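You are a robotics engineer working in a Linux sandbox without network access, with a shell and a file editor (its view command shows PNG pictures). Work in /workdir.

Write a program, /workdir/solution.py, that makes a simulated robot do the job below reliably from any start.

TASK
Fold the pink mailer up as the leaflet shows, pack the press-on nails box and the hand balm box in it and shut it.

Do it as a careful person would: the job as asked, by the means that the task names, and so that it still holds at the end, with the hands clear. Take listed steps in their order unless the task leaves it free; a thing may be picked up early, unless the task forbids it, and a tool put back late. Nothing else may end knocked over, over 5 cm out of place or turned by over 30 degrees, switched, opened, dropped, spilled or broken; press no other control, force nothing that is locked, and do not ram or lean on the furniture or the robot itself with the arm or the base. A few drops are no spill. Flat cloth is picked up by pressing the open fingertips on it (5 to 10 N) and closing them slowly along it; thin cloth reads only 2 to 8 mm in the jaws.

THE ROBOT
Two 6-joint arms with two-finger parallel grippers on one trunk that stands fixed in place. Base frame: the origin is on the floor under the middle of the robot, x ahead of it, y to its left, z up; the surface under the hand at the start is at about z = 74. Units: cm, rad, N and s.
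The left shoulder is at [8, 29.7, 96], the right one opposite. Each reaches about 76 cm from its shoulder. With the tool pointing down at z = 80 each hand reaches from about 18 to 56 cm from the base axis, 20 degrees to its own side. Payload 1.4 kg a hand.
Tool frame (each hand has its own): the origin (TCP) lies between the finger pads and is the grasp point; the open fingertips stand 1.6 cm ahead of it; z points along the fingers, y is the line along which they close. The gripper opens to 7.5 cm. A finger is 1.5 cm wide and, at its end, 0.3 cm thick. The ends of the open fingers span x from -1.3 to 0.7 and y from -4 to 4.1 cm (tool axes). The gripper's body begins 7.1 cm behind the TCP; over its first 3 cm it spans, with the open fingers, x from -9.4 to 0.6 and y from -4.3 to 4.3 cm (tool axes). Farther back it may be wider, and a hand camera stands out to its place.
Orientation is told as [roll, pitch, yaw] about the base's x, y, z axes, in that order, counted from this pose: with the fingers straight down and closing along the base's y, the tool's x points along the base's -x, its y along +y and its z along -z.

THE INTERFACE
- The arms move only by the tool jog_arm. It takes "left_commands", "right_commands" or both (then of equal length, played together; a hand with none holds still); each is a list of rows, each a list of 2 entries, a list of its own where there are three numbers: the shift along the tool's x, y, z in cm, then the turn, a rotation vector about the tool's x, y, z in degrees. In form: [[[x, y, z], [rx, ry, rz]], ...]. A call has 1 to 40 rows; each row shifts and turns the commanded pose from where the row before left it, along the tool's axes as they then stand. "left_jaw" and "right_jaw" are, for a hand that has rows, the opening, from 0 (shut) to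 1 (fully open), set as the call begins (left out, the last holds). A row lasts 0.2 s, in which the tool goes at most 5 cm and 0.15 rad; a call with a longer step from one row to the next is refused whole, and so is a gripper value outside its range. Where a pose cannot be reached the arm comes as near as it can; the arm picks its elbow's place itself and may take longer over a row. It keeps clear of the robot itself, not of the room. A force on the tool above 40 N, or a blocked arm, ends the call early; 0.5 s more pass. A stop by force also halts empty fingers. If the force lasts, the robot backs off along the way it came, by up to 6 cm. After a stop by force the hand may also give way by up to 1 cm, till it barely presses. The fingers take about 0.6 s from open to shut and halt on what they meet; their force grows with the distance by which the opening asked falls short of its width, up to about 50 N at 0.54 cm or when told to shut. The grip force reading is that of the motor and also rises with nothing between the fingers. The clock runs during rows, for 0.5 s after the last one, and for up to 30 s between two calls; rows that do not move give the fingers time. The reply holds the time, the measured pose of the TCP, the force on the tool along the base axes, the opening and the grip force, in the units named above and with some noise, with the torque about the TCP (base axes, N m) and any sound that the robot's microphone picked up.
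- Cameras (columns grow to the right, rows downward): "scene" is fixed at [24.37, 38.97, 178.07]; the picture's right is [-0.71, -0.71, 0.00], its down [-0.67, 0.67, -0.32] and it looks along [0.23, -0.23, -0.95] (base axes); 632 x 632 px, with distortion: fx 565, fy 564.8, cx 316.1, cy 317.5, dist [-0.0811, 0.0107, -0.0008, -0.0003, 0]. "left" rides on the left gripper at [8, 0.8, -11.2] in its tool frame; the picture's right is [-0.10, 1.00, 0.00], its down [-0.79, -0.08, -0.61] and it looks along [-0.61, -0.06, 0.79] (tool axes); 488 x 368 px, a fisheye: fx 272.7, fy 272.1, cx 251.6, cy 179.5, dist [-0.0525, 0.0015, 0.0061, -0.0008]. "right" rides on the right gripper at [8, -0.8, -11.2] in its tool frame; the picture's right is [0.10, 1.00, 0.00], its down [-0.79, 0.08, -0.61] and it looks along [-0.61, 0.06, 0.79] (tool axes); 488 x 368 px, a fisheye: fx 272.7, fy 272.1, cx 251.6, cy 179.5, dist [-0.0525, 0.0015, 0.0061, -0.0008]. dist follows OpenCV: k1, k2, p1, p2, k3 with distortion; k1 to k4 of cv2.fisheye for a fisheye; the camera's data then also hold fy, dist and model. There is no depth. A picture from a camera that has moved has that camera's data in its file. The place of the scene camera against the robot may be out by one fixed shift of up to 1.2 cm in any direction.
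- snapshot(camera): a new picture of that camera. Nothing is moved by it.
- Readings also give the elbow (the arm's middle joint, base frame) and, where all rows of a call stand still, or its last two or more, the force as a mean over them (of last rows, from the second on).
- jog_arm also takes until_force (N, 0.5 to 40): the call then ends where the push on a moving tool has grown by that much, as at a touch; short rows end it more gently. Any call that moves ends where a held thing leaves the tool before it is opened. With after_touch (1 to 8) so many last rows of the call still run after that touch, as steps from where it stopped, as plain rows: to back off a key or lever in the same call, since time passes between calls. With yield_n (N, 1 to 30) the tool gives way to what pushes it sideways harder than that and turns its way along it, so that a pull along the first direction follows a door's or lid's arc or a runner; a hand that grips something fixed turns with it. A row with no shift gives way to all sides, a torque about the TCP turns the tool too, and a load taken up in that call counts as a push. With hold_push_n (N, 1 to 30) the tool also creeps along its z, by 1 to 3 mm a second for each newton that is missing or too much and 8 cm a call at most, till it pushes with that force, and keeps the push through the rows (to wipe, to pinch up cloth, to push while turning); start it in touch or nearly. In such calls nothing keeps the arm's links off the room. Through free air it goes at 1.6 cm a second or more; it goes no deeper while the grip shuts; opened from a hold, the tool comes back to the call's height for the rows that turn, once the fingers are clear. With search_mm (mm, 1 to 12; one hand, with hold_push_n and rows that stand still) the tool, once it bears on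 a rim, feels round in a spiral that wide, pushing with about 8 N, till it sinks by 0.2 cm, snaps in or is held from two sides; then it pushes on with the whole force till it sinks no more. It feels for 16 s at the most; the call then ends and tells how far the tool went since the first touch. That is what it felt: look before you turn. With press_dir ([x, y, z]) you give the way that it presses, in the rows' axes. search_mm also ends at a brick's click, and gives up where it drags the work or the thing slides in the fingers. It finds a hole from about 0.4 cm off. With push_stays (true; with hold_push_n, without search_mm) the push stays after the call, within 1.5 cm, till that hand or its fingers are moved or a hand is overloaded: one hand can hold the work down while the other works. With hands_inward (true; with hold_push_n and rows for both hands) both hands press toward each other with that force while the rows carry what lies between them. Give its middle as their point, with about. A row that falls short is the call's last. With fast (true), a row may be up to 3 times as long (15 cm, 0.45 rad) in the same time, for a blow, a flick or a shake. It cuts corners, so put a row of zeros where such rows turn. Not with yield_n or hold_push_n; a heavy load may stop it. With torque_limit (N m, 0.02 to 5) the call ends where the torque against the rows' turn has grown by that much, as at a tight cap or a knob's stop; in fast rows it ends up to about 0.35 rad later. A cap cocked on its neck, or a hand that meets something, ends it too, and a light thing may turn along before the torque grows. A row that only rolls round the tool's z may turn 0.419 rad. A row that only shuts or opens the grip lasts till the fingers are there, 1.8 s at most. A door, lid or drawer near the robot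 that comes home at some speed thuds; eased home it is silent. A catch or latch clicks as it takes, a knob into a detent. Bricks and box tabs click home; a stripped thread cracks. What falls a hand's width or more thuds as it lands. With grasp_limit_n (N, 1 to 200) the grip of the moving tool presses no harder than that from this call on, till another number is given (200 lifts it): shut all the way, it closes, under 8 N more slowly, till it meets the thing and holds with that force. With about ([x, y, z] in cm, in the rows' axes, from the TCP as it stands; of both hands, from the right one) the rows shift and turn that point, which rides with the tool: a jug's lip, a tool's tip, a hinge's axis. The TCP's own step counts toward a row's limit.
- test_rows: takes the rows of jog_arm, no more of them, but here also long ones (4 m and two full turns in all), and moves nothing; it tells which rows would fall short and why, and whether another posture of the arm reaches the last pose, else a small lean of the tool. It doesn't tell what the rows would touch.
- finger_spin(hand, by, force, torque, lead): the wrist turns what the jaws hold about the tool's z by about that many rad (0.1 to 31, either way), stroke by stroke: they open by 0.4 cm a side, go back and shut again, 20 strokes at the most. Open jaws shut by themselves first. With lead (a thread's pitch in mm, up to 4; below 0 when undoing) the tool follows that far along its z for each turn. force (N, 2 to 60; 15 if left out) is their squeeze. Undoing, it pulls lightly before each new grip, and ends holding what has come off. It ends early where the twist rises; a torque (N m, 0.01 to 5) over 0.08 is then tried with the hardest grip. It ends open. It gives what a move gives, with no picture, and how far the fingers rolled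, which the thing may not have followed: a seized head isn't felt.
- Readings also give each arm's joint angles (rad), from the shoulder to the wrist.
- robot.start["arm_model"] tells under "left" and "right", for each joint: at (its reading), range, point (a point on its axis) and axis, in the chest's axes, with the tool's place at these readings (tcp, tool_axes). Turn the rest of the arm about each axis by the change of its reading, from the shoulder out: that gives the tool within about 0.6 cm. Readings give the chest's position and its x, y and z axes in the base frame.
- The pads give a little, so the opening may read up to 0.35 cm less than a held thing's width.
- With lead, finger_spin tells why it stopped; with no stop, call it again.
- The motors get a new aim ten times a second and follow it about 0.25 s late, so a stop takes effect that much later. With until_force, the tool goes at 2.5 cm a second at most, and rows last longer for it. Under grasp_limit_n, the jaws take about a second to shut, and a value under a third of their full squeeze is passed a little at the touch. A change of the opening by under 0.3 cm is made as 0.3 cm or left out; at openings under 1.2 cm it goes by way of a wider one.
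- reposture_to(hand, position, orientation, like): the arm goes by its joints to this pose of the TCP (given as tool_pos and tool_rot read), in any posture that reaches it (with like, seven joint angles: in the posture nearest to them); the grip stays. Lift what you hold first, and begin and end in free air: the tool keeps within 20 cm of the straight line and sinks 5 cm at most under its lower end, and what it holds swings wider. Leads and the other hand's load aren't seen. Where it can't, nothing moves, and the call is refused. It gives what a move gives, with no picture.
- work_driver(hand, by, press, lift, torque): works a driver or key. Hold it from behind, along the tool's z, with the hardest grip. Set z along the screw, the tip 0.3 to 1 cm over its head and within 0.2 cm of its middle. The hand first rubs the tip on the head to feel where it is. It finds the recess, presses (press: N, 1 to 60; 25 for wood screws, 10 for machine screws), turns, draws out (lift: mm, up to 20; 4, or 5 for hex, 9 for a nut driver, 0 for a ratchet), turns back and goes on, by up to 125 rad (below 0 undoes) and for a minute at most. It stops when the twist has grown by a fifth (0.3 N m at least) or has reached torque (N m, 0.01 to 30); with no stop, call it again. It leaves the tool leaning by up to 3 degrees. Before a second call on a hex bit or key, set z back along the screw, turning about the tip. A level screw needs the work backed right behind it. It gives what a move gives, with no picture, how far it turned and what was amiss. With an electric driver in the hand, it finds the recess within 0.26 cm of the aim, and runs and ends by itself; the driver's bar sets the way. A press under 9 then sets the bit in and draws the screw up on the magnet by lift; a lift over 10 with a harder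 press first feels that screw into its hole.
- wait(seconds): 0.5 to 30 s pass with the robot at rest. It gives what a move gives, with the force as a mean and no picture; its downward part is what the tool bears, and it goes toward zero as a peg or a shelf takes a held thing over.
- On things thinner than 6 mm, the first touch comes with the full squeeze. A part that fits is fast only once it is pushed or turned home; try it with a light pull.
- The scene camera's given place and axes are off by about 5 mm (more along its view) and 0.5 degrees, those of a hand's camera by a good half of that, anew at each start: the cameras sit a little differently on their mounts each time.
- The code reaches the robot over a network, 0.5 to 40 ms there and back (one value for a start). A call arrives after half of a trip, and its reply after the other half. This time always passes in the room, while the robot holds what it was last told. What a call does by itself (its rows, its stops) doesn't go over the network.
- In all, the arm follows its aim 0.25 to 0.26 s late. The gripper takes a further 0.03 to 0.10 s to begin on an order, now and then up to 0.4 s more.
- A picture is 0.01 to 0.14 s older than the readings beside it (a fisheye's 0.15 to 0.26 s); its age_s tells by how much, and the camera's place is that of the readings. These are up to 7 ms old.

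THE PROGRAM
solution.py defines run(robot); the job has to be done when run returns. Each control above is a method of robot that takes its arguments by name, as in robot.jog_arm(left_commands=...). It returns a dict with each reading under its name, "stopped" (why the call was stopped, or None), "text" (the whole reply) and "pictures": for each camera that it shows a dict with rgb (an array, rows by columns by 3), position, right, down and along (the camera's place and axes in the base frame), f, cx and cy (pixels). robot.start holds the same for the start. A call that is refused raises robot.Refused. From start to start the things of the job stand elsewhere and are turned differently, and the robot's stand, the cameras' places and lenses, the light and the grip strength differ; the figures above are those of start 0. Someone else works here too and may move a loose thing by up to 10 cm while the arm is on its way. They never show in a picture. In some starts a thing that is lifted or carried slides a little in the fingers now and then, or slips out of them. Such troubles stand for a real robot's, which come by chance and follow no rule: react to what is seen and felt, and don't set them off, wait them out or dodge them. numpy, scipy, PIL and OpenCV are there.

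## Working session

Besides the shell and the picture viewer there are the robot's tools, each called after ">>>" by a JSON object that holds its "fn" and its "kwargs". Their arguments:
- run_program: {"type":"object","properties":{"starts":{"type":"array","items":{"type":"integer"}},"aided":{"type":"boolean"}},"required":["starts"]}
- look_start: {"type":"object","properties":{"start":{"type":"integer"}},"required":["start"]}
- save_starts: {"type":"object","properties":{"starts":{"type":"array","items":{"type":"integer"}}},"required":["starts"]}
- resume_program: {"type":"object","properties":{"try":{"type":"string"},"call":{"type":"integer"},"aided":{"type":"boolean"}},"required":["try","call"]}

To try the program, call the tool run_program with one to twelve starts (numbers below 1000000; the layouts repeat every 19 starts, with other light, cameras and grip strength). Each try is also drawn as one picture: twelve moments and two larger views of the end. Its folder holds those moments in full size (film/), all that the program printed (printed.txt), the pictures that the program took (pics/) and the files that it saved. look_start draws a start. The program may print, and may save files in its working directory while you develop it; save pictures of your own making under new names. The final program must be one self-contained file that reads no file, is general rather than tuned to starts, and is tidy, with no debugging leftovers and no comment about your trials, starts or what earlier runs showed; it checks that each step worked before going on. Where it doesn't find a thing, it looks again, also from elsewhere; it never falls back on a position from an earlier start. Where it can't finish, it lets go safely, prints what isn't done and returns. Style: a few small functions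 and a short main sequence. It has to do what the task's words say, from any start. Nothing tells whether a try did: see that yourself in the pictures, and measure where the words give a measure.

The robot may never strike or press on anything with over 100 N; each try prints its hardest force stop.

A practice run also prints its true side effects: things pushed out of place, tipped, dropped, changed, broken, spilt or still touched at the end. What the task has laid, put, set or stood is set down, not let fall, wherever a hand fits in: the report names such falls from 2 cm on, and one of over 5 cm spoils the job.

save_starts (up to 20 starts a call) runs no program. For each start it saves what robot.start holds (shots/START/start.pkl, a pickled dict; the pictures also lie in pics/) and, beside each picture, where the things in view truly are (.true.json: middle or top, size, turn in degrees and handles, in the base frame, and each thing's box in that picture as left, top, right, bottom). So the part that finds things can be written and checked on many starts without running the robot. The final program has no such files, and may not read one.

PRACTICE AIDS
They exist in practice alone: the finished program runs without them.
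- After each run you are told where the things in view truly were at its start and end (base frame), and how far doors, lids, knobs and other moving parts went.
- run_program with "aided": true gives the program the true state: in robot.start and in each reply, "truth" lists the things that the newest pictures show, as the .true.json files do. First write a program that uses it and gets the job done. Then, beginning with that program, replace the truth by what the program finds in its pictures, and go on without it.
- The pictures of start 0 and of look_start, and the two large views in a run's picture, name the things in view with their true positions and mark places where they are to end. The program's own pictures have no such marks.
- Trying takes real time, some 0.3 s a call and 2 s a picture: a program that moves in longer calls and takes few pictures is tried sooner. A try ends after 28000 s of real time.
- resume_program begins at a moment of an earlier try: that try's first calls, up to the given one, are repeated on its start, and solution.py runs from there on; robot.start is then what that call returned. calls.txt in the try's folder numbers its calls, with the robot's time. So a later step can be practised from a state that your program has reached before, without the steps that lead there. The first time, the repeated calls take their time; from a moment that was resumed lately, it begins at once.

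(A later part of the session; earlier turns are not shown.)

View /workdir/v/a.png

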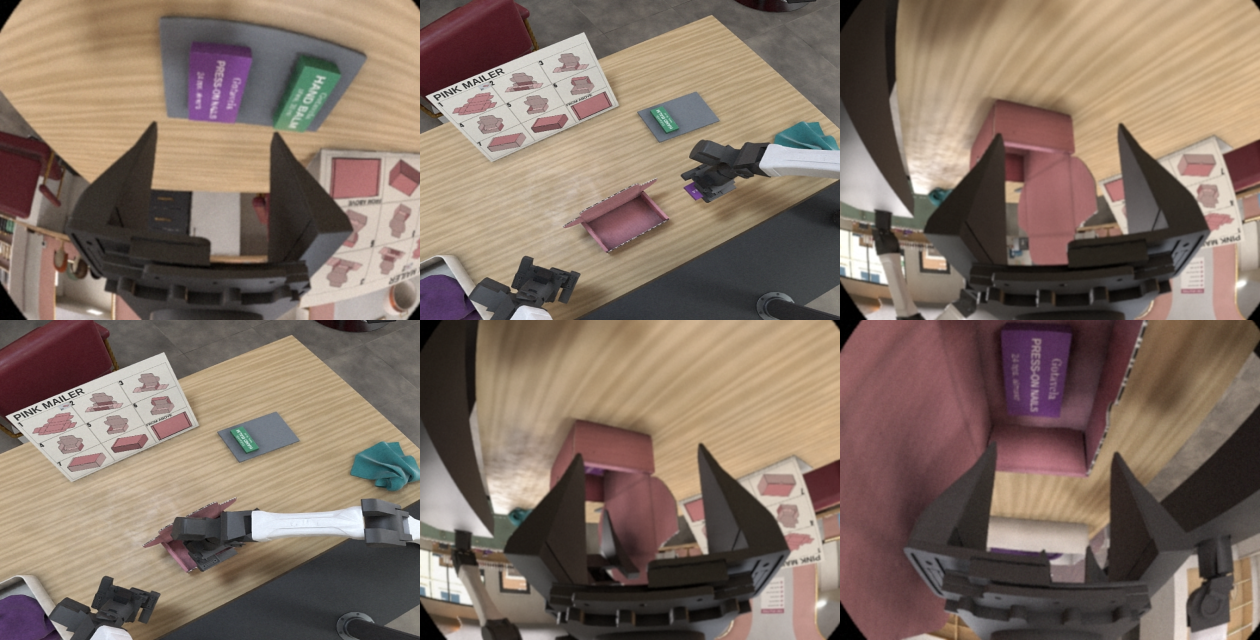

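```bash
cd /workdir; wc -l dev/p[0-9]*.py; ls runs | tail -20
```

```text
  137 dev/p1_geo.py
   98 dev/p2_rig.py
   79 dev/p3_model.py
  137 dev/p4_see.py
   74 dev/p5_eyes.py
  210 dev/p6_job.py
  304 dev/p7_fold.py
  135 dev/p8_pack.py
  112 dev/p9_shut.py
 1286 total
072_start11
072_start18
072_start2
072_start4
072_start5
072_start6
072_start9
073_start5
074_start5
075_start9
076_start100
076_start103
076_start105
076_start107
076_start109
076_start110
076_start111
076_start112
076_start96
076_start98
```

```bash
cd /workdir/dev; cat p1_geo.py p2_rig.py
```

```text
"""Fold a die-cut mailer from its flat blank with two arms, pack two cartons in it and tuck its lid shut."""
import re
from contextlib import suppress
from itertools import cycle

import cv2
import numpy as np
from numpy.linalg import inv, norm
from scipy.ndimage import map_coordinates
from scipy.optimize import least_squares
from scipy.spatial.transform import Rotation

# ---------------------------------------------------------------- geometry

TABLE = 74.0
X, Y, Z = np.eye(3)
DOWN = np.diag([-1.0, 1.0, -1.0])


def unit(v):
    return np.asarray(v, float) / norm(v)


def cos(degrees):
    return np.cos(np.radians(degrees))


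def sin(degrees):
    return np.sin(np.radians(degrees))


def turn(axis, degrees=1.0):
    return cv2.Rodrigues(np.radians(np.asarray(axis, float) * degrees))[0]


def turn_vector(R):
    return Rotation.from_matrix(R).as_rotvec(degrees=True)


def pose(R=np.eye(3), p=(0, 0, 0)):
    T = np.eye(4)
    T[:3, :3], T[:3, 3] = R, p
    return T


def flat_pose(x, y, yaw, z=TABLE):
    return pose(turn(Z, yaw), (x, y, z))


def apply(T, points):
    return np.asarray(points, float) @ T[:3, :3].T + T[:3, 3]


def between(A, B, t):
    return pose(A[:3, :3] @ turn(turn_vector(A[:3, :3].T @ B[:3, :3]), t), A[:3, 3] * (1 - t) + B[:3, 3] * t)


def aim(fingers, camera_side):
    """Tool axes with the fingers along one direction and the camera toward another."""
    z = unit(fingers)
    y = unit(np.cross(z, camera_side))
    return np.array([np.cross(y, z), y, z]).T


def leaning(lean, bearing):
    """Tool axes that lean from the upright toward a bearing, with the camera on that side."""
    side = turn(Z, bearing) @ X
    return aim(-side * sin(lean) - Z * cos(lean), side * cos(lean) - Z * sin(lean))


# ---------------------------------------------------------------- arms

HANDS = ("left", "right")
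SIDE = {"left": -1, "right": 1}
OTHER = {"left": "right", "right": "left"}
JOINT_LOW = np.degrees([-2.5, -1.536, 0.44, -1.536, 0.035, -2.059])
JOINT_HIGH = np.degrees([1.28, 2.059, 3.054, 1.536, 3.107, 2.059])
JOINT_LAG = np.array([0.25, 0.8, 0.6, 0.3, 0.28, 0.35])
JOINT_SAG = np.array([0, 0, 0.2, 0, 0, 0])
JOINT_STIFFNESS = np.array([80, 80, 80, 10, 10, 10])
UPPER_ARM, FOREARM, FOREARM_BEND = 26.4, np.hypot(24.5, 6.0), np.arctan2(6.0, 24.5)
WRIST_TO_TCP = np.array([4.4, 0, 16.63])
FLANGE = turn(Y, 90)
TIP = np.array([0.4, 0, 1.6])
OPEN = 7.5


def shoulder(hand):
    return np.array([6, -30 * SIDE[hand], 96.0])


def forward(hand, q):
    s = SIDE[hand]
    R1 = turn(Z, s * q[0])
    R3 = R1 @ turn(Y, q[1] + q[2] - 90)
    R4 = R3 @ turn(Y, q[3])
    wrist = R1 @ [2 + UPPER_ARM * sin(q[1]), 0, UPPER_ARM * cos(q[1])] + R3 @ [24.5, 0, 6] + R4 @ [7.4, 0, 0]
    R = R4 @ turn(Z, s * (90 - q[4])) @ turn(X, s * q[5]) @ FLANGE
    return pose(R, shoulder(hand) + wrist + R @ WRIST_TO_TCP)


def inverse(hand, T):
    s = SIDE[hand]
    wrist = apply(T, -WRIST_TO_TCP) - shoulder(hand)
    yaw = np.arctan2(wrist[1], wrist[0])
    R = turn(Z, -np.degrees(yaw)) @ T[:3, :3] @ FLANGE.T
    pitch = np.arctan2(-R[0, 0], -R[2, 0]) + np.pi / 2
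    swing, roll = np.arcsin(R[1, 0]), np.arctan2(-R[1, 2], R[1, 1])
    r, z = np.hypot(wrist[0], wrist[1]) - 2 - 7.4 * np.cos(pitch), wrist[2] + 7.4 * np.sin(pitch)
    elbow = np.arccos(np.clip((r * r + z * z - UPPER_ARM ** 2 - FOREARM ** 2) / (2 * UPPER_ARM * FOREARM), -1, 1))
    lift = np.arctan2(r, z) - np.arctan2(FOREARM * np.sin(elbow), UPPER_ARM + FOREARM * np.cos(elbow))
    elbow += FOREARM_BEND
    return np.degrees([s * yaw, lift, elbow, pitch + np.pi / 2 - lift - elbow, np.pi / 2 - s * swing, s * roll])


def pushing(hand, T, force, tip=TIP):
    """The pose to aim at so that the soft arm, held up at T, pushes there with this force (N)."""
    q = inverse(hand, T)
    levers = [(apply(forward(hand, q + dq), tip) - apply(forward(hand, q - dq), tip)) / np.radians(200) for dq in np.eye(6)]
    return forward(hand, q + np.degrees(np.dot(levers, force) / JOINT_STIFFNESS))


def raised(T, height):
    return pose(p=height * Z) @ T


def landing(hand, T, force):
    """A path that comes down softly at T and then presses there."""
    return [raised(T, 1), raised(T, 0.45), T] + [pushing(hand, T, -f * Z) for f in np.linspace(0, force, int(force / 4) + 2)[1:]]


def reaching(hand, point, least=0):
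    """The pose with the fingertips at a point, leaning toward the shoulder as far as the reach asks for."""
    out = (point - shoulder(hand)) * [1, 1, 0]
    lean = np.clip(2 * (norm(out) - 42), least, 45)
    axes = aim(unit(out) * sin(lean) - Z * cos(lean), -out)
    return pose(axes, point - axes @ TIP)


class Arms:
    """Moves both hands along true poses, making up for joint friction and joint offsets."""

    def __init__(self, robot):
        self.robot, self.reply = robot, robot.start
        self.offset = {h: np.zeros(6) for h in HANDS}
        self.drive = {h: np.zeros(6) for h in HANDS}
        self.sent = {h: self.read_pose(h) for h in HANDS}
        self.goal = dict(self.sent)
        self.heard = ""

    def read_pose(self, hand):
        R = Rotation.from_euler("xyz", self.reply[hand + "_tool_rot"]).as_matrix() @ DOWN
        return pose(R, self.reply[hand + "_tool_pos"])

    def where(self, hand):
        return forward(hand, inverse(hand, self.read_pose(hand)) + self.offset[hand])

    def room(self, hand, *poses):
        """Degrees left to the nearest joint limit; below zero a pose is out of reach."""
        q = np.array([inverse(hand, T) for T in poses]) - self.offset[hand]
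        return min((q - JOINT_LOW).min(), (JOINT_HIGH - q).min())

    def opening(self, hand):
        return self.reply[hand + "_gripper_width"]

    def squeeze(self, hand):
        return self.reply[hand + "_finger_force"]

    def set_offsets(self, offsets):
        for hand, offset in offsets.items():
            self.goal[hand] = forward(hand, inverse(hand, self.goal[hand]) + offset - self.offset[hand])
            self.offset[hand] = offset

    def take(self, reply):
        self.reply = reply
        self.heard += reply["text"]

    def wait(self, seconds):
        self.take(self.robot.wait(seconds=seconds))

    def reposture(self, hand, T):
        rpy = Rotation.from_matrix(T[:3, :3] @ DOWN).as_euler("xyz")
        with suppress(self.robot.Refused):
            self.take(self.robot.reposture_to(hand=hand, position=T[:3, 3].tolist(), orientation=rpy.tolist()))
            self.sent[hand] = self.goal[hand] = T

    def command(self, hand, T):
        """The pose to ask for so that the hand, coming from its last goal, stops at T."""
        q = inverse(hand, T)
        self.drive[hand] = np.clip(self.drive[hand] + (q - inverse(hand, self.goal[hand])) / 0.3, -1, 1)
        self.goal[hand] = T
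        return forward(hand, q - self.offset[hand] + JOINT_LAG * self.drive[hand] - JOINT_SAG)

    def row(self, hand, T):
        T = self.command(hand, T)
        step = inv(self.sent[hand]) @ T
        share = min(1, 4.9 / (norm(step[:3, 3]) + 1e-9), 8.5 / (norm(turn_vector(step[:3, :3])) + 1e-9))
        step = between(np.eye(4), step, share)
        self.sent[hand] = self.sent[hand] @ step
        return [step[:3, 3].tolist(), turn_vector(step[:3, :3]).tolist()]

    def move(self, paths, speed=18.0, jaws=None, hold=0, **options):
        """Run each hand through its list of poses (cm/s); jaws gives openings in cm. False if cut short."""
        points = {}
        for hand, path in paths.items():
            points[hand] = []
            for A, B in zip([self.goal[hand]] + path, path or [self.goal[hand]]):
                step = inv(A) @ B
                n = int(max(norm(step[:3, 3]) * 5 / speed, norm(turn_vector(step[:3, :3])) / 7.5)) + 1
                points[hand] += [between(A, B, (k + 1) / n) for k in range(n)]
        count = max(map(len, points.values()), default=0) + hold
        options.update({h + "_jaw": width / 7.5 for h, width in (jaws or {}).items()})
        done = 0
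        while done < count:
            rows = {h + "_commands": [self.row(h, p[min(k, len(p) - 1)]) for k in range(done, min(done + 40, count))]
                    for h, p in points.items()}
            self.take(self.robot.jog_arm(**rows, **options))
            stopped = self.reply["stopped"] or ""
            let_go = re.search(r"row (\d+).*held thing", stopped)
            done += int(let_go[1]) if let_go else 40
            if let_go:
                points, count = {hand: points.get(hand, [self.goal[hand]]) for hand in HANDS}, max(count, done + 1)
                self.rest(HANDS)
            elif stopped or "out of reach" in self.reply["text"]:
                self.rest(HANDS if stopped else points)
                return False
        return True

    def rest(self, hands):
        """After a call that was cut short, aim the hands at where they are."""
        stopped = self.reply["stopped"]
        for hand in hands:
            if not stopped:
                self.reposture(hand, self.read_pose(hand))
            self.sent[hand], self.goal[hand] = self.read_pose(hand), self.where(hand)
```

```bash
cd /workdir/dev; cat p6_job.py
```

```text
# ---------------------------------------------------------------- the job

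CAMERAS = ("scene", "left", "right")


class Trouble(Exception):
    """A step cannot be finished."""


def insist(problem, tries, step, *arguments):
    """Repeat a step until it reports that it has worked."""
    if not any(step(*arguments) for _ in range(tries)):
        raise Trouble(problem)


def fit_mailer(outlines, shape):
    """Refine the mailer's place and the fold that tilts its lid. Returns its shape and the share of its border that fits."""
    def scene_of(numbers):
        trial = changed(shape, keys, numbers)
        return [(mailer_faces(trial, o.view.frame[:3, 3]), o.view.frame) for o in outlines]

    keys = (*PLACE, "lid" if shape["left rim"] else "back") if shape["back"] else PLACE
    numbers, misses = fit(outlines, scene_of, [1, 1, 4, 4][:len(keys)])
    return changed(shape, keys, numbers), (misses < 3).sum() / max(len(misses), 60)


def search_mailer(view, shape, turns):
    """Search a whole view for the mailer, turned by up to so many degrees. Returns its shape and how well it matches."""
    def outlines_at(yaw):
        faces = mailer_faces({**shape, "yaw": yaw}, eye)
        return [eye + (face - eye) * (TABLE - eye[2]) / (face[:, 2:] - eye[2]) - middle for face in faces]

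    eye, middle = view.frame[:3, 3], mailer_frame(shape)[:3, 3]
    evidence = view.from_above(view.masks["pink"] * 1.0 - view.masks["wood"])
    score, *place = best_match(evidence, outlines_at, shape["yaw"] + np.arange(-turns, turns, 4))
    return {**shape, **dict(zip(PLACE, place))}, score


class Job:
    """The arms, the cameras and what is known about the mailer."""

    def __init__(self, robot):
        self.arms = Arms(robot)
        self.eyes = Eyes(robot, self.arms)
        self.shape = dict(FLAT, x=0, y=0, yaw=-90)
        self.spot = None
        self.filled = CARD

    def tip(self, axes, point, side=0.0):
        """The hand's pose with a fingertip (side: its place along the tool's y) at a point, all in the mailer's axes."""
        return mailer_frame(self.shape) @ pose(axes, point - axes @ (TIP + side * Y))

    def place_of(self, hand, side=0.0):
        """Where a fingertip is, in the mailer's axes."""
        return apply(inv(mailer_frame(self.shape)) @ self.arms.where(hand), TIP + side * Y)

    def push(self, hand, T, force):
        return pushing(hand, T, turn(Z, self.shape["yaw"]) @ force)

    def go(self, hand, path, jaw=None, **options):
        return self.arms.move({hand: path}, jaws={} if jaw is None else {hand: jaw}, **options)

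    def holds_card(self, hand):
        return 0.12 < self.arms.opening(hand) < 1.15

    def pinch(self, hand):
        self.go(hand, [], 0, hold=3, grasp_limit_n=200)
        return self.holds_card(hand)

    def release(self, hand, opening):
        self.go(hand, [self.arms.where(hand)])
        self.go(hand, [], opening, hold=1)

    def sweep(self, hand, stations, tip=TIP, tolerance=1.0):
        """Take a fingertip through (pose, expected force) stations, aiming farther where the card holds it back."""
        lead = np.zeros(3)
        for T, force in stations:
            for _ in range(3):
                self.go(hand, [pose(p=lead) @ pushing(hand, T, force, tip)], speed=12 if apply(T, tip)[2] > TABLE + 1.3 else 3)
                miss = apply(T, tip) - apply(self.arms.where(hand), tip)
                miss -= unit(force) * min(0, miss @ unit(force))
                lead = np.clip(lead + 0.7 * miss, (-5, -5, -1.5), (5, 5, 1.5))
                if norm(miss) < tolerance:
                    break

    def travel(self, goals, jaws):
        """Bring hands to new poses by way of a height that clears the walls."""
        def high(T):
            return raised(T, max(0, TABLE + 10 - T[2, 3]))

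        now = {hand: self.arms.where(hand) for hand in goals}
        closing = {hand: width for hand, width in jaws.items() if width < self.arms.opening(hand)}
        self.arms.move({hand: [T, high(T)] for hand, T in now.items() if T[2, 3] < TABLE + 9}, 22)
        self.arms.move({hand: [high(T)] for hand, T in goals.items()}, 22, closing)
        self.arms.move({hand: [high(T), T] for hand, T in goals.items()}, jaws=jaws)

    def lookout(self, hand, farther=0):
        s = SIDE[hand]
        return self.tip(leaning(32, 90 - 125 * s), ((17 + farther) * s, -5.5, 11))

    def track(self, cameras, fold=None):
        """Fit the mailer's place, and a fold if one is named, to new pictures. Returns the share of its border that fits."""
        def agreement(shape):
            return sum(o.agreement(mailer_faces(shape, o.view.frame[:3, 3])) for o in outlines)

        outlines = [card_outline(self.eyes.look(camera)) for camera in cameras]
        fits = [fit_mailer(outlines, self.shape)]
        if fits[0][1] < 0.65 and cameras[0] == "scene":
            fits.append(fit_mailer(outlines, search_mailer(outlines[0].view, self.shape, 40)[0]))
        self.shape, share = max(fits, key=lambda found: found[1])
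        for _ in range(2 if fold else 0):
            expected = self.shape[fold]
            angles = sorted(range(-51, 94 if fold == "lid" else 121, 3), key=lambda a: abs(a - expected))
            self.shape, share = fit_mailer(outlines, max((folded(self.shape, fold, a) for a in angles), key=agreement))
            if abs(self.shape[fold] - expected) < 7:
                break
        return share

    def watch(self, hand, fold=None):
        self.travel({hand: self.lookout(hand, 6)}, {hand: OPEN})
        self.track(["scene", hand], fold)

    def inspect(self, fold=None):
        self.travel({hand: self.lookout(hand) for hand in HANDS}, dict.fromkeys(HANDS, OPEN))
        self.track(CAMERAS, fold)


# ---------------------------------------------------------------- setting out

def clear_view(job):
    for hand, s in SIDE.items():
        job.arms.reposture(hand, pose(turn(Z, -45 * s) @ DOWN, (22, -50 * s, 100)))


def find_blank(job):
    """Look for the flat blank with the scene camera and, failing that, with each hand's."""
    for camera in CAMERAS * 2:
        if camera in HANDS:
            job.go(camera, [pose(leaning(10, 180), (30, -18 * SIDE[camera], 102))], OPEN, hold=2)
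        view = job.eyes.look(camera)
        shape, score = search_mailer(view, {**job.shape, "yaw": -90}, 180)
        if score > 0.45:
            job.shape = fit_mailer([card_outline(view)], shape)[0]
            return
        clear_view(job)
    raise Trouble("the mailer was not found")


def work_spot(job):
    """The place for the blank that suits the arms best and leaves room round it, also for the hands."""
    def cost(spot):
        least_room = sample(room, cells(apply(flat_pose(*spot), points))).min()
        return norm((np.array(spot) - (37, 11, -87)) * (6, 1, 1)) + 30 * max(0, 1.6 - least_room)

    view = job.eyes.look("scene")
    blank = distance_to(view.draw(mailer_faces(job.shape, 200 * Z))) < 6
    taken = opened(view.from_above(~view.masks["wood"] & ~blank) > 0.5, 4) & (GRID[..., 0] > 25)
    room = distance_to(taken) * CELL
    hands = [(-31, 0, 0), (-31, 8, 0), (25, -2, 0), (25, 2, 0), (17.5, 9, 0), (17.5, 12, 0)]
    points = np.vstack(mailer_faces(dict(FLAT, x=0, y=0, yaw=0), 200 * Z) + [hands])
    return min(((x, y, yaw) for x in range(35, 38) for y in range(4, 30) for yaw in range(-93, -80, 3)), key=cost)


def drag_blank(job):
    """Slide the blank toward the work spot under a pressed fingertip of each hand."""
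    paths, places = {}, [between(mailer_frame(job.shape), flat_pose(*job.spot), t) for t in np.linspace(0, 1, 12)]
    for hand, point in (("left", (-5, 9, CARD)), ("right", (15, 3.5, CARD))):
        way = [reaching(hand, apply(place, point)) for place in places]
        pull = (way[-1] - way[0])[:3, 3]
        pressed = [pushing(hand, T, pull * min(4, k + 1) / max(norm(pull), 1) - 7 * Z) for k, T in enumerate(way)]
        paths[hand] = [raised(way[0], 4)] + landing(hand, way[0], 7) + pressed + [pressed[-1], way[-1], raised(way[-1], 7)]
    job.arms.move({hand: path[:1] for hand, path in paths.items()}, jaws=dict.fromkeys(HANDS, 0))
    job.arms.move(paths)


def settle_blank(job, tolerance):
    for _ in range(6):
        if norm((np.array([job.shape[key] for key in PLACE]) - job.spot) * (1, 0.5, 0.3)) < tolerance:
            return
        drag_blank(job)
        find_blank(job)


def calibrate(job):
    """Look at the flat blank from the kinds of pose in which the hands will work. True if it was seen well."""
    settle_blank(job, 1)
    middle = flat_pose(np.clip(job.shape["x"], 32, 38), job.shape["y"], -90)
    flips = {hand: np.array([s, 1, 1]) for hand, s in SIDE.items()}
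    views = {hand: [] for hand in HANDS}
    for fingers, camera, point in (((-0.5, 0.1, -1), (1, -0.4, 0), (9, -3, 10)),
                                   ((-0.6, 0.1, -1), (0, -1, 0), (12, 5, 9)),
                                   ((-0.1, 0.35, -1), (0, -1, 0), (11, 1, 10))):
        paths = {hand: [middle @ pose(aim(f * fingers, f * camera), f * point)] for hand, f in flips.items()}
        job.arms.move(paths, speed=24, jaws=dict.fromkeys(HANDS, OPEN), hold=1)
        for hand in HANDS:
            views[hand].append(job.eyes.raw(hand))
    if job.eyes.calibrate(views, job.shape):
        return True
    clear_view(job)
    find_blank(job)
    return False


def set_out_blank(job):
    clear_view(job)
    find_blank(job)
    job.spot = work_spot(job)
    insist("the hands' cameras could not make out the mailer", 3, calibrate, job)
```

```bash
cd /workdir/dev; cat p8_pack.py; cat dv.py
```

```text
# ---------------------------------------------------------------- packing

BOX_HEIGHT, BOARD = 1.7, 0.8


class Box:
    """One of the cartons: its looks and where it lies."""

    def __init__(self, name, colour, length, width):
        self.name, self.colour, self.length, self.width = name, colour, length, width
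        self.edge = along_outline(np.array([(1, 1), (-1, 1), (-1, -1), (1, -1)]) * (length / 2, width / 2))
        self.frame = None

    def faces(self, frame):
        return [apply(frame, self.edge + z * Z) for z in np.linspace(0, BOX_HEIGHT, 4)]


def support(job, view, place):
    """The height of what a carton lies on at a place: the mailer's contents, the board or the table."""
    if (np.abs(apply(inv(mailer_frame(job.shape)), (*place, 0))[:2]) < (HALF_LENGTH, HALF_DEPTH)).all():
        return TABLE + job.filled
    near = norm(GRID[..., :2] - place, axis=2) < 5.5
    wood, grey = (view.from_above(mask)[near].sum() for mask in (view.masks["wood"], view.masks["grey"] & ~view.masks["black"]))
    return TABLE + BOARD * (grey > wood)


def see_box(job, box, camera):
    """Look for a carton within the right hand's reach. True if it was found."""
    view = job.eyes.look(camera)
    patch = view.masks[box.colour] | view.masks["white"]
    blobs = cv2.connectedComponents((distance_to(patch) < 2).astype(np.uint8))[1]
    patch &= np.isin(blobs, blobs[opened(view.masks[box.colour], 3)])
    evidence = view.from_above(patch, TABLE + 2)
    evidence = (evidence - cv2.blur(evidence, (35, 35))) * (norm((GRID - shoulder("right"))[..., :2], axis=2) < 76)
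    score, *place = best_match(evidence, lambda yaw: box.faces(flat_pose(0, 0, yaw))[:1], range(0, 180, 5))
    if score < 0.45:
        return False
    z = support(job, view, place[:2])
    numbers, misses = fit([Outline(view, patch, ~view.masks["black"])],
                          lambda numbers: [(box.faces(flat_pose(*(place + numbers), z)), view.frame)], [1.5, 1.5, 10])
    box.frame = flat_pose(*(place + numbers), z)
    return (misses < 2.5).sum() > max(25, 0.4 * len(misses))


def grasp_pose(job, box):
    """The pose that takes a carton across its middle and can also set it down in the mailer; None if out of reach."""
    yaw = turn_vector(box.frame[:3, :3])[2]
    for lean in range(24, 37, 3):
        poses = [pose(axes, box.frame[:3, 3] + 0.25 * Z - axes @ TIP) for axes in (leaning(lean, yaw), leaning(lean, yaw + 180))]
        best = max(poses, key=lambda T: job.arms.room("right", raised(T, 3)))
        if job.arms.room("right", raised(best, 3)) > 6:
            return best


def hover_pose(job, box):
    grasp = grasp_pose(job, box)
    return reaching("right", box.frame[:3, 3] + 9 * Z, 15) if grasp is None else grasp @ pose(p=-9 * Z)


def find_box(job, box):
    """Find a carton and bring the right hand over it for a close look."""
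    for spot in (None, (28, -52), (40, -30), (45, -10)):
        if spot:
            job.travel({"right": reaching("right", (*spot, TABLE + 18), 10)}, {"right": OPEN})
        seen = see_box(job, box, "scene") or see_box(job, box, "right")
        for _ in range(4 * seen):
            before = box.frame
            job.travel({"right": hover_pose(job, box)}, {"right": OPEN})
            job.arms.wait(0.5)
            if not see_box(job, box, "right"):
                break
            if norm((box.frame - before)[:2, 3]) < 2.5:
                return
    raise Trouble(f"the {box.name} was not found")


def turn_box(job, box):
    """Hook one end of a far carton and pull it round, so that the carton points more toward the shoulder."""
    ends = [apply(box.frame, (end * (box.length / 2 - 1.2), 0, 0.8)) for end in (1, -1)]
    end = min(ends, key=lambda point: norm(point - shoulder("right")))
    out = box.frame[:3, 1] * np.sign(box.frame[:3, 1] @ (end - shoulder("right")))
    behind, pulled = (reaching("right", end + out * (box.width / 2 + step), 25) for step in (2.2, -4.5))
    job.travel({"right": raised(behind, 4)}, {"right": 0})
    job.go("right", [raised(behind, 1), behind, pulled, between(pulled, behind, 0.2), raised(between(pulled, behind, 0.2), 4)], speed=6)


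def bring_box(job, box):
    """Take a carton and set it down in the middle of the mailer, unless it is lost on the way."""
    def over(u, height):
        return job.tip(leaning(lean, 0), (u, -0.25 - 2 * (height > 8), height))

    def held():
        return abs(job.arms.opening("right") - box.width) < 0.7

    grasp = grasp_pose(job, box)
    lean = np.degrees(np.arccos(-grasp[2, 2]))
    job.go("right", [raised(grasp, 3), raised(grasp, 1), raised(grasp, 0.4), grasp], speed=10)
    job.go("right", [], 0, hold=2, grasp_limit_n=7.9)
    if held():
        job.go("right", [raised(grasp, 3), raised(grasp @ pose(p=-5 * Z), 4), over(23, 9)])
        job.track(["scene", "left"])
    if held():
        job.go("right", [over(0, 9)])
    if held():
        job.go("right", [over(0, 6)] + landing("right", over(0, job.filled + 0.25), 1), speed=8)
        job.release("right", box.width + 0.6)
        job.go("right", [over(0, 6), over(0, 10)], speed=10)
    job.go("right", [], OPEN, hold=2, grasp_limit_n=200)


def packed(job, box):
    corners = apply(inv(mailer_frame(job.shape)) @ box.frame, box.edge)
    return (np.abs(corners[:, :2] - (0, 0.5)) < (7.6, 5.3)).all()


def pack(job, box):
    """One attempt to get a carton into the mailer. True if it is then seen to lie there."""
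    job.travel({"right": job.lookout("right", 6)}, {"right": OPEN})
    find_box(job, box)
    if grasp_pose(job, box) is None:
        turn_box(job, box)
        return False
    bring_box(job, box)
    job.track(CAMERAS)
    return see_box(job, box, "right") and packed(job, box)


def pack_boxes(job):
    job.watch("left")
    for box in (Box("press-on nails box", "purple", 9.5, 5.2), Box("hand balm box", "green", 10.0, 4.0)):
        insist(f"the {box.name} would not go in", 12, pack, job, box)
        job.filled += BOX_HEIGHT
    job.inspect()
import robot_dev
from L import *
import glob, time, json
def load(run):
    d=sorted(glob.glob('/workdir/runs/*'))[run] if isinstance(run,int) else sorted(glob.glob(f'/workdir/runs/{run}*'),key=len)[0]
    L=pickle.load(open(d+'/log.pkl','rb'))
    for e in L:
        for p in e['r'].get('pictures',{}).values():
            if 'jpg' in p: p['rgb']=cv2.imdecode(p['jpg'],1)
    return L
NAME={"F":"front","B":"back","lid":"lid","T":"tuck"}
for c,s in (("L","left"),("R","right")):
    NAME.update({c+"o":s+" outer",c+"t":s+" rim",c+"i":s+" inner",c+"F":s+" front ear",c+"B":s+" back ear",c+"w":s+" wing"})
LONG={"pink mailer "+k:NAME[v] for k,v in SHORT.items()}
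def true_shape(things_lists, shape=None):
    sh=dict(shape or FLAT); piv={}; c=None
    for T in things_lists:
        for t in T or []:
            if t['name']=='pink mailer': c=t; sh.update(x=t['centre'][0],y=t['centre'][1],yaw=t['yaw'])
            elif 'now' in t: sh[LONG[t['name']]]=t['now']; piv[LONG[t['name']]]=t
    if 'x' not in sh: return sh
    use=[n for n in piv if 'ear' not in n and 'wing' not in n]
    def res(p):
        f=panel_frames(dict(sh,x=p[0],y=p[1],yaw=p[2]))
        return np.concatenate([f[n][:2,3]-piv[n]['pivot'][:2] for n in use]+[[p[0]-sh['x'],p[1]-sh['y'],(p[2]-sh['yaw'])*0.1]])
    p=least_squares(res,[sh['x'],sh['y'],sh['yaw']]).x
    return dict(sh,x=p[0],y=p[1],yaw=p[2])
def overlay(view,faces,frame=None,col=(255,0,0),im=None,k=1):
    if im is None: im=cv2.resize(view.picture['rgb'][:,:,::-1],None,fx=k,fy=k,interpolation=cv2.INTER_CUBIC)
    for f in faces: cv2.polylines(im,[np.round(((view.pixels(f,frame)+.5)*k-.5)*8).astype(np.int32)],True,col,1,cv2.LINE_AA,3)
    return im
def grid(ims,cols,path='/workdir/v/a.png'):
    ims=list(ims); h,w=ims[0].shape[:2]; ims=[cv2.resize(i,(w,h)) for i in ims]
    while len(ims)%cols: ims.append(ims[0]*0)
    cv2.imwrite(path,np.vstack([np.hstack(ims[i:i+cols]) for i in range(0,len(ims),cols)]))
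def nudge(p): return pose(turn(p[:3]),p[3:6])
def rpose(r,h): return pose(Rotation.from_euler("xyz", r[h + "_tool_rot"]).as_matrix() @ DOWN, r[h + "_tool_pos"])
def logged_view(e):
    c=list(e['r']['pictures'])[0]; v=View(e['r']['pictures'][c]); J,E=e['extra']
    if c=='scene': v.frame=nudged(v.frame,E['scene_error'])
    else: v.frame=forward(c,inverse(c,v.frame@inv(E['mount'][c]))+e['arms']['offset'][c])@pose(p=E['shift'][c])@E['mount'][c]
    return c,v
def replay_job(L, calls):
    """A job whose eyes show logged pictures."""
    job=Job.__new__(Job); vars(job).update(copy.deepcopy(L[calls[0]-1]['extra'][0])); V=dict(logged_view(L[i-1]) for i in calls)
    job.eyes=type('E',(),{'look':staticmethod(lambda c:V[c])})(); return job,V
def pic(run, name):
    p=json.load(open(f'/workdir/runs/{run}/pics/{name}.json')); p['rgb']=cv2.imread(f'/workdir/runs/{run}/pics/{name}.png')[:,:,::-1].copy(); return p
```

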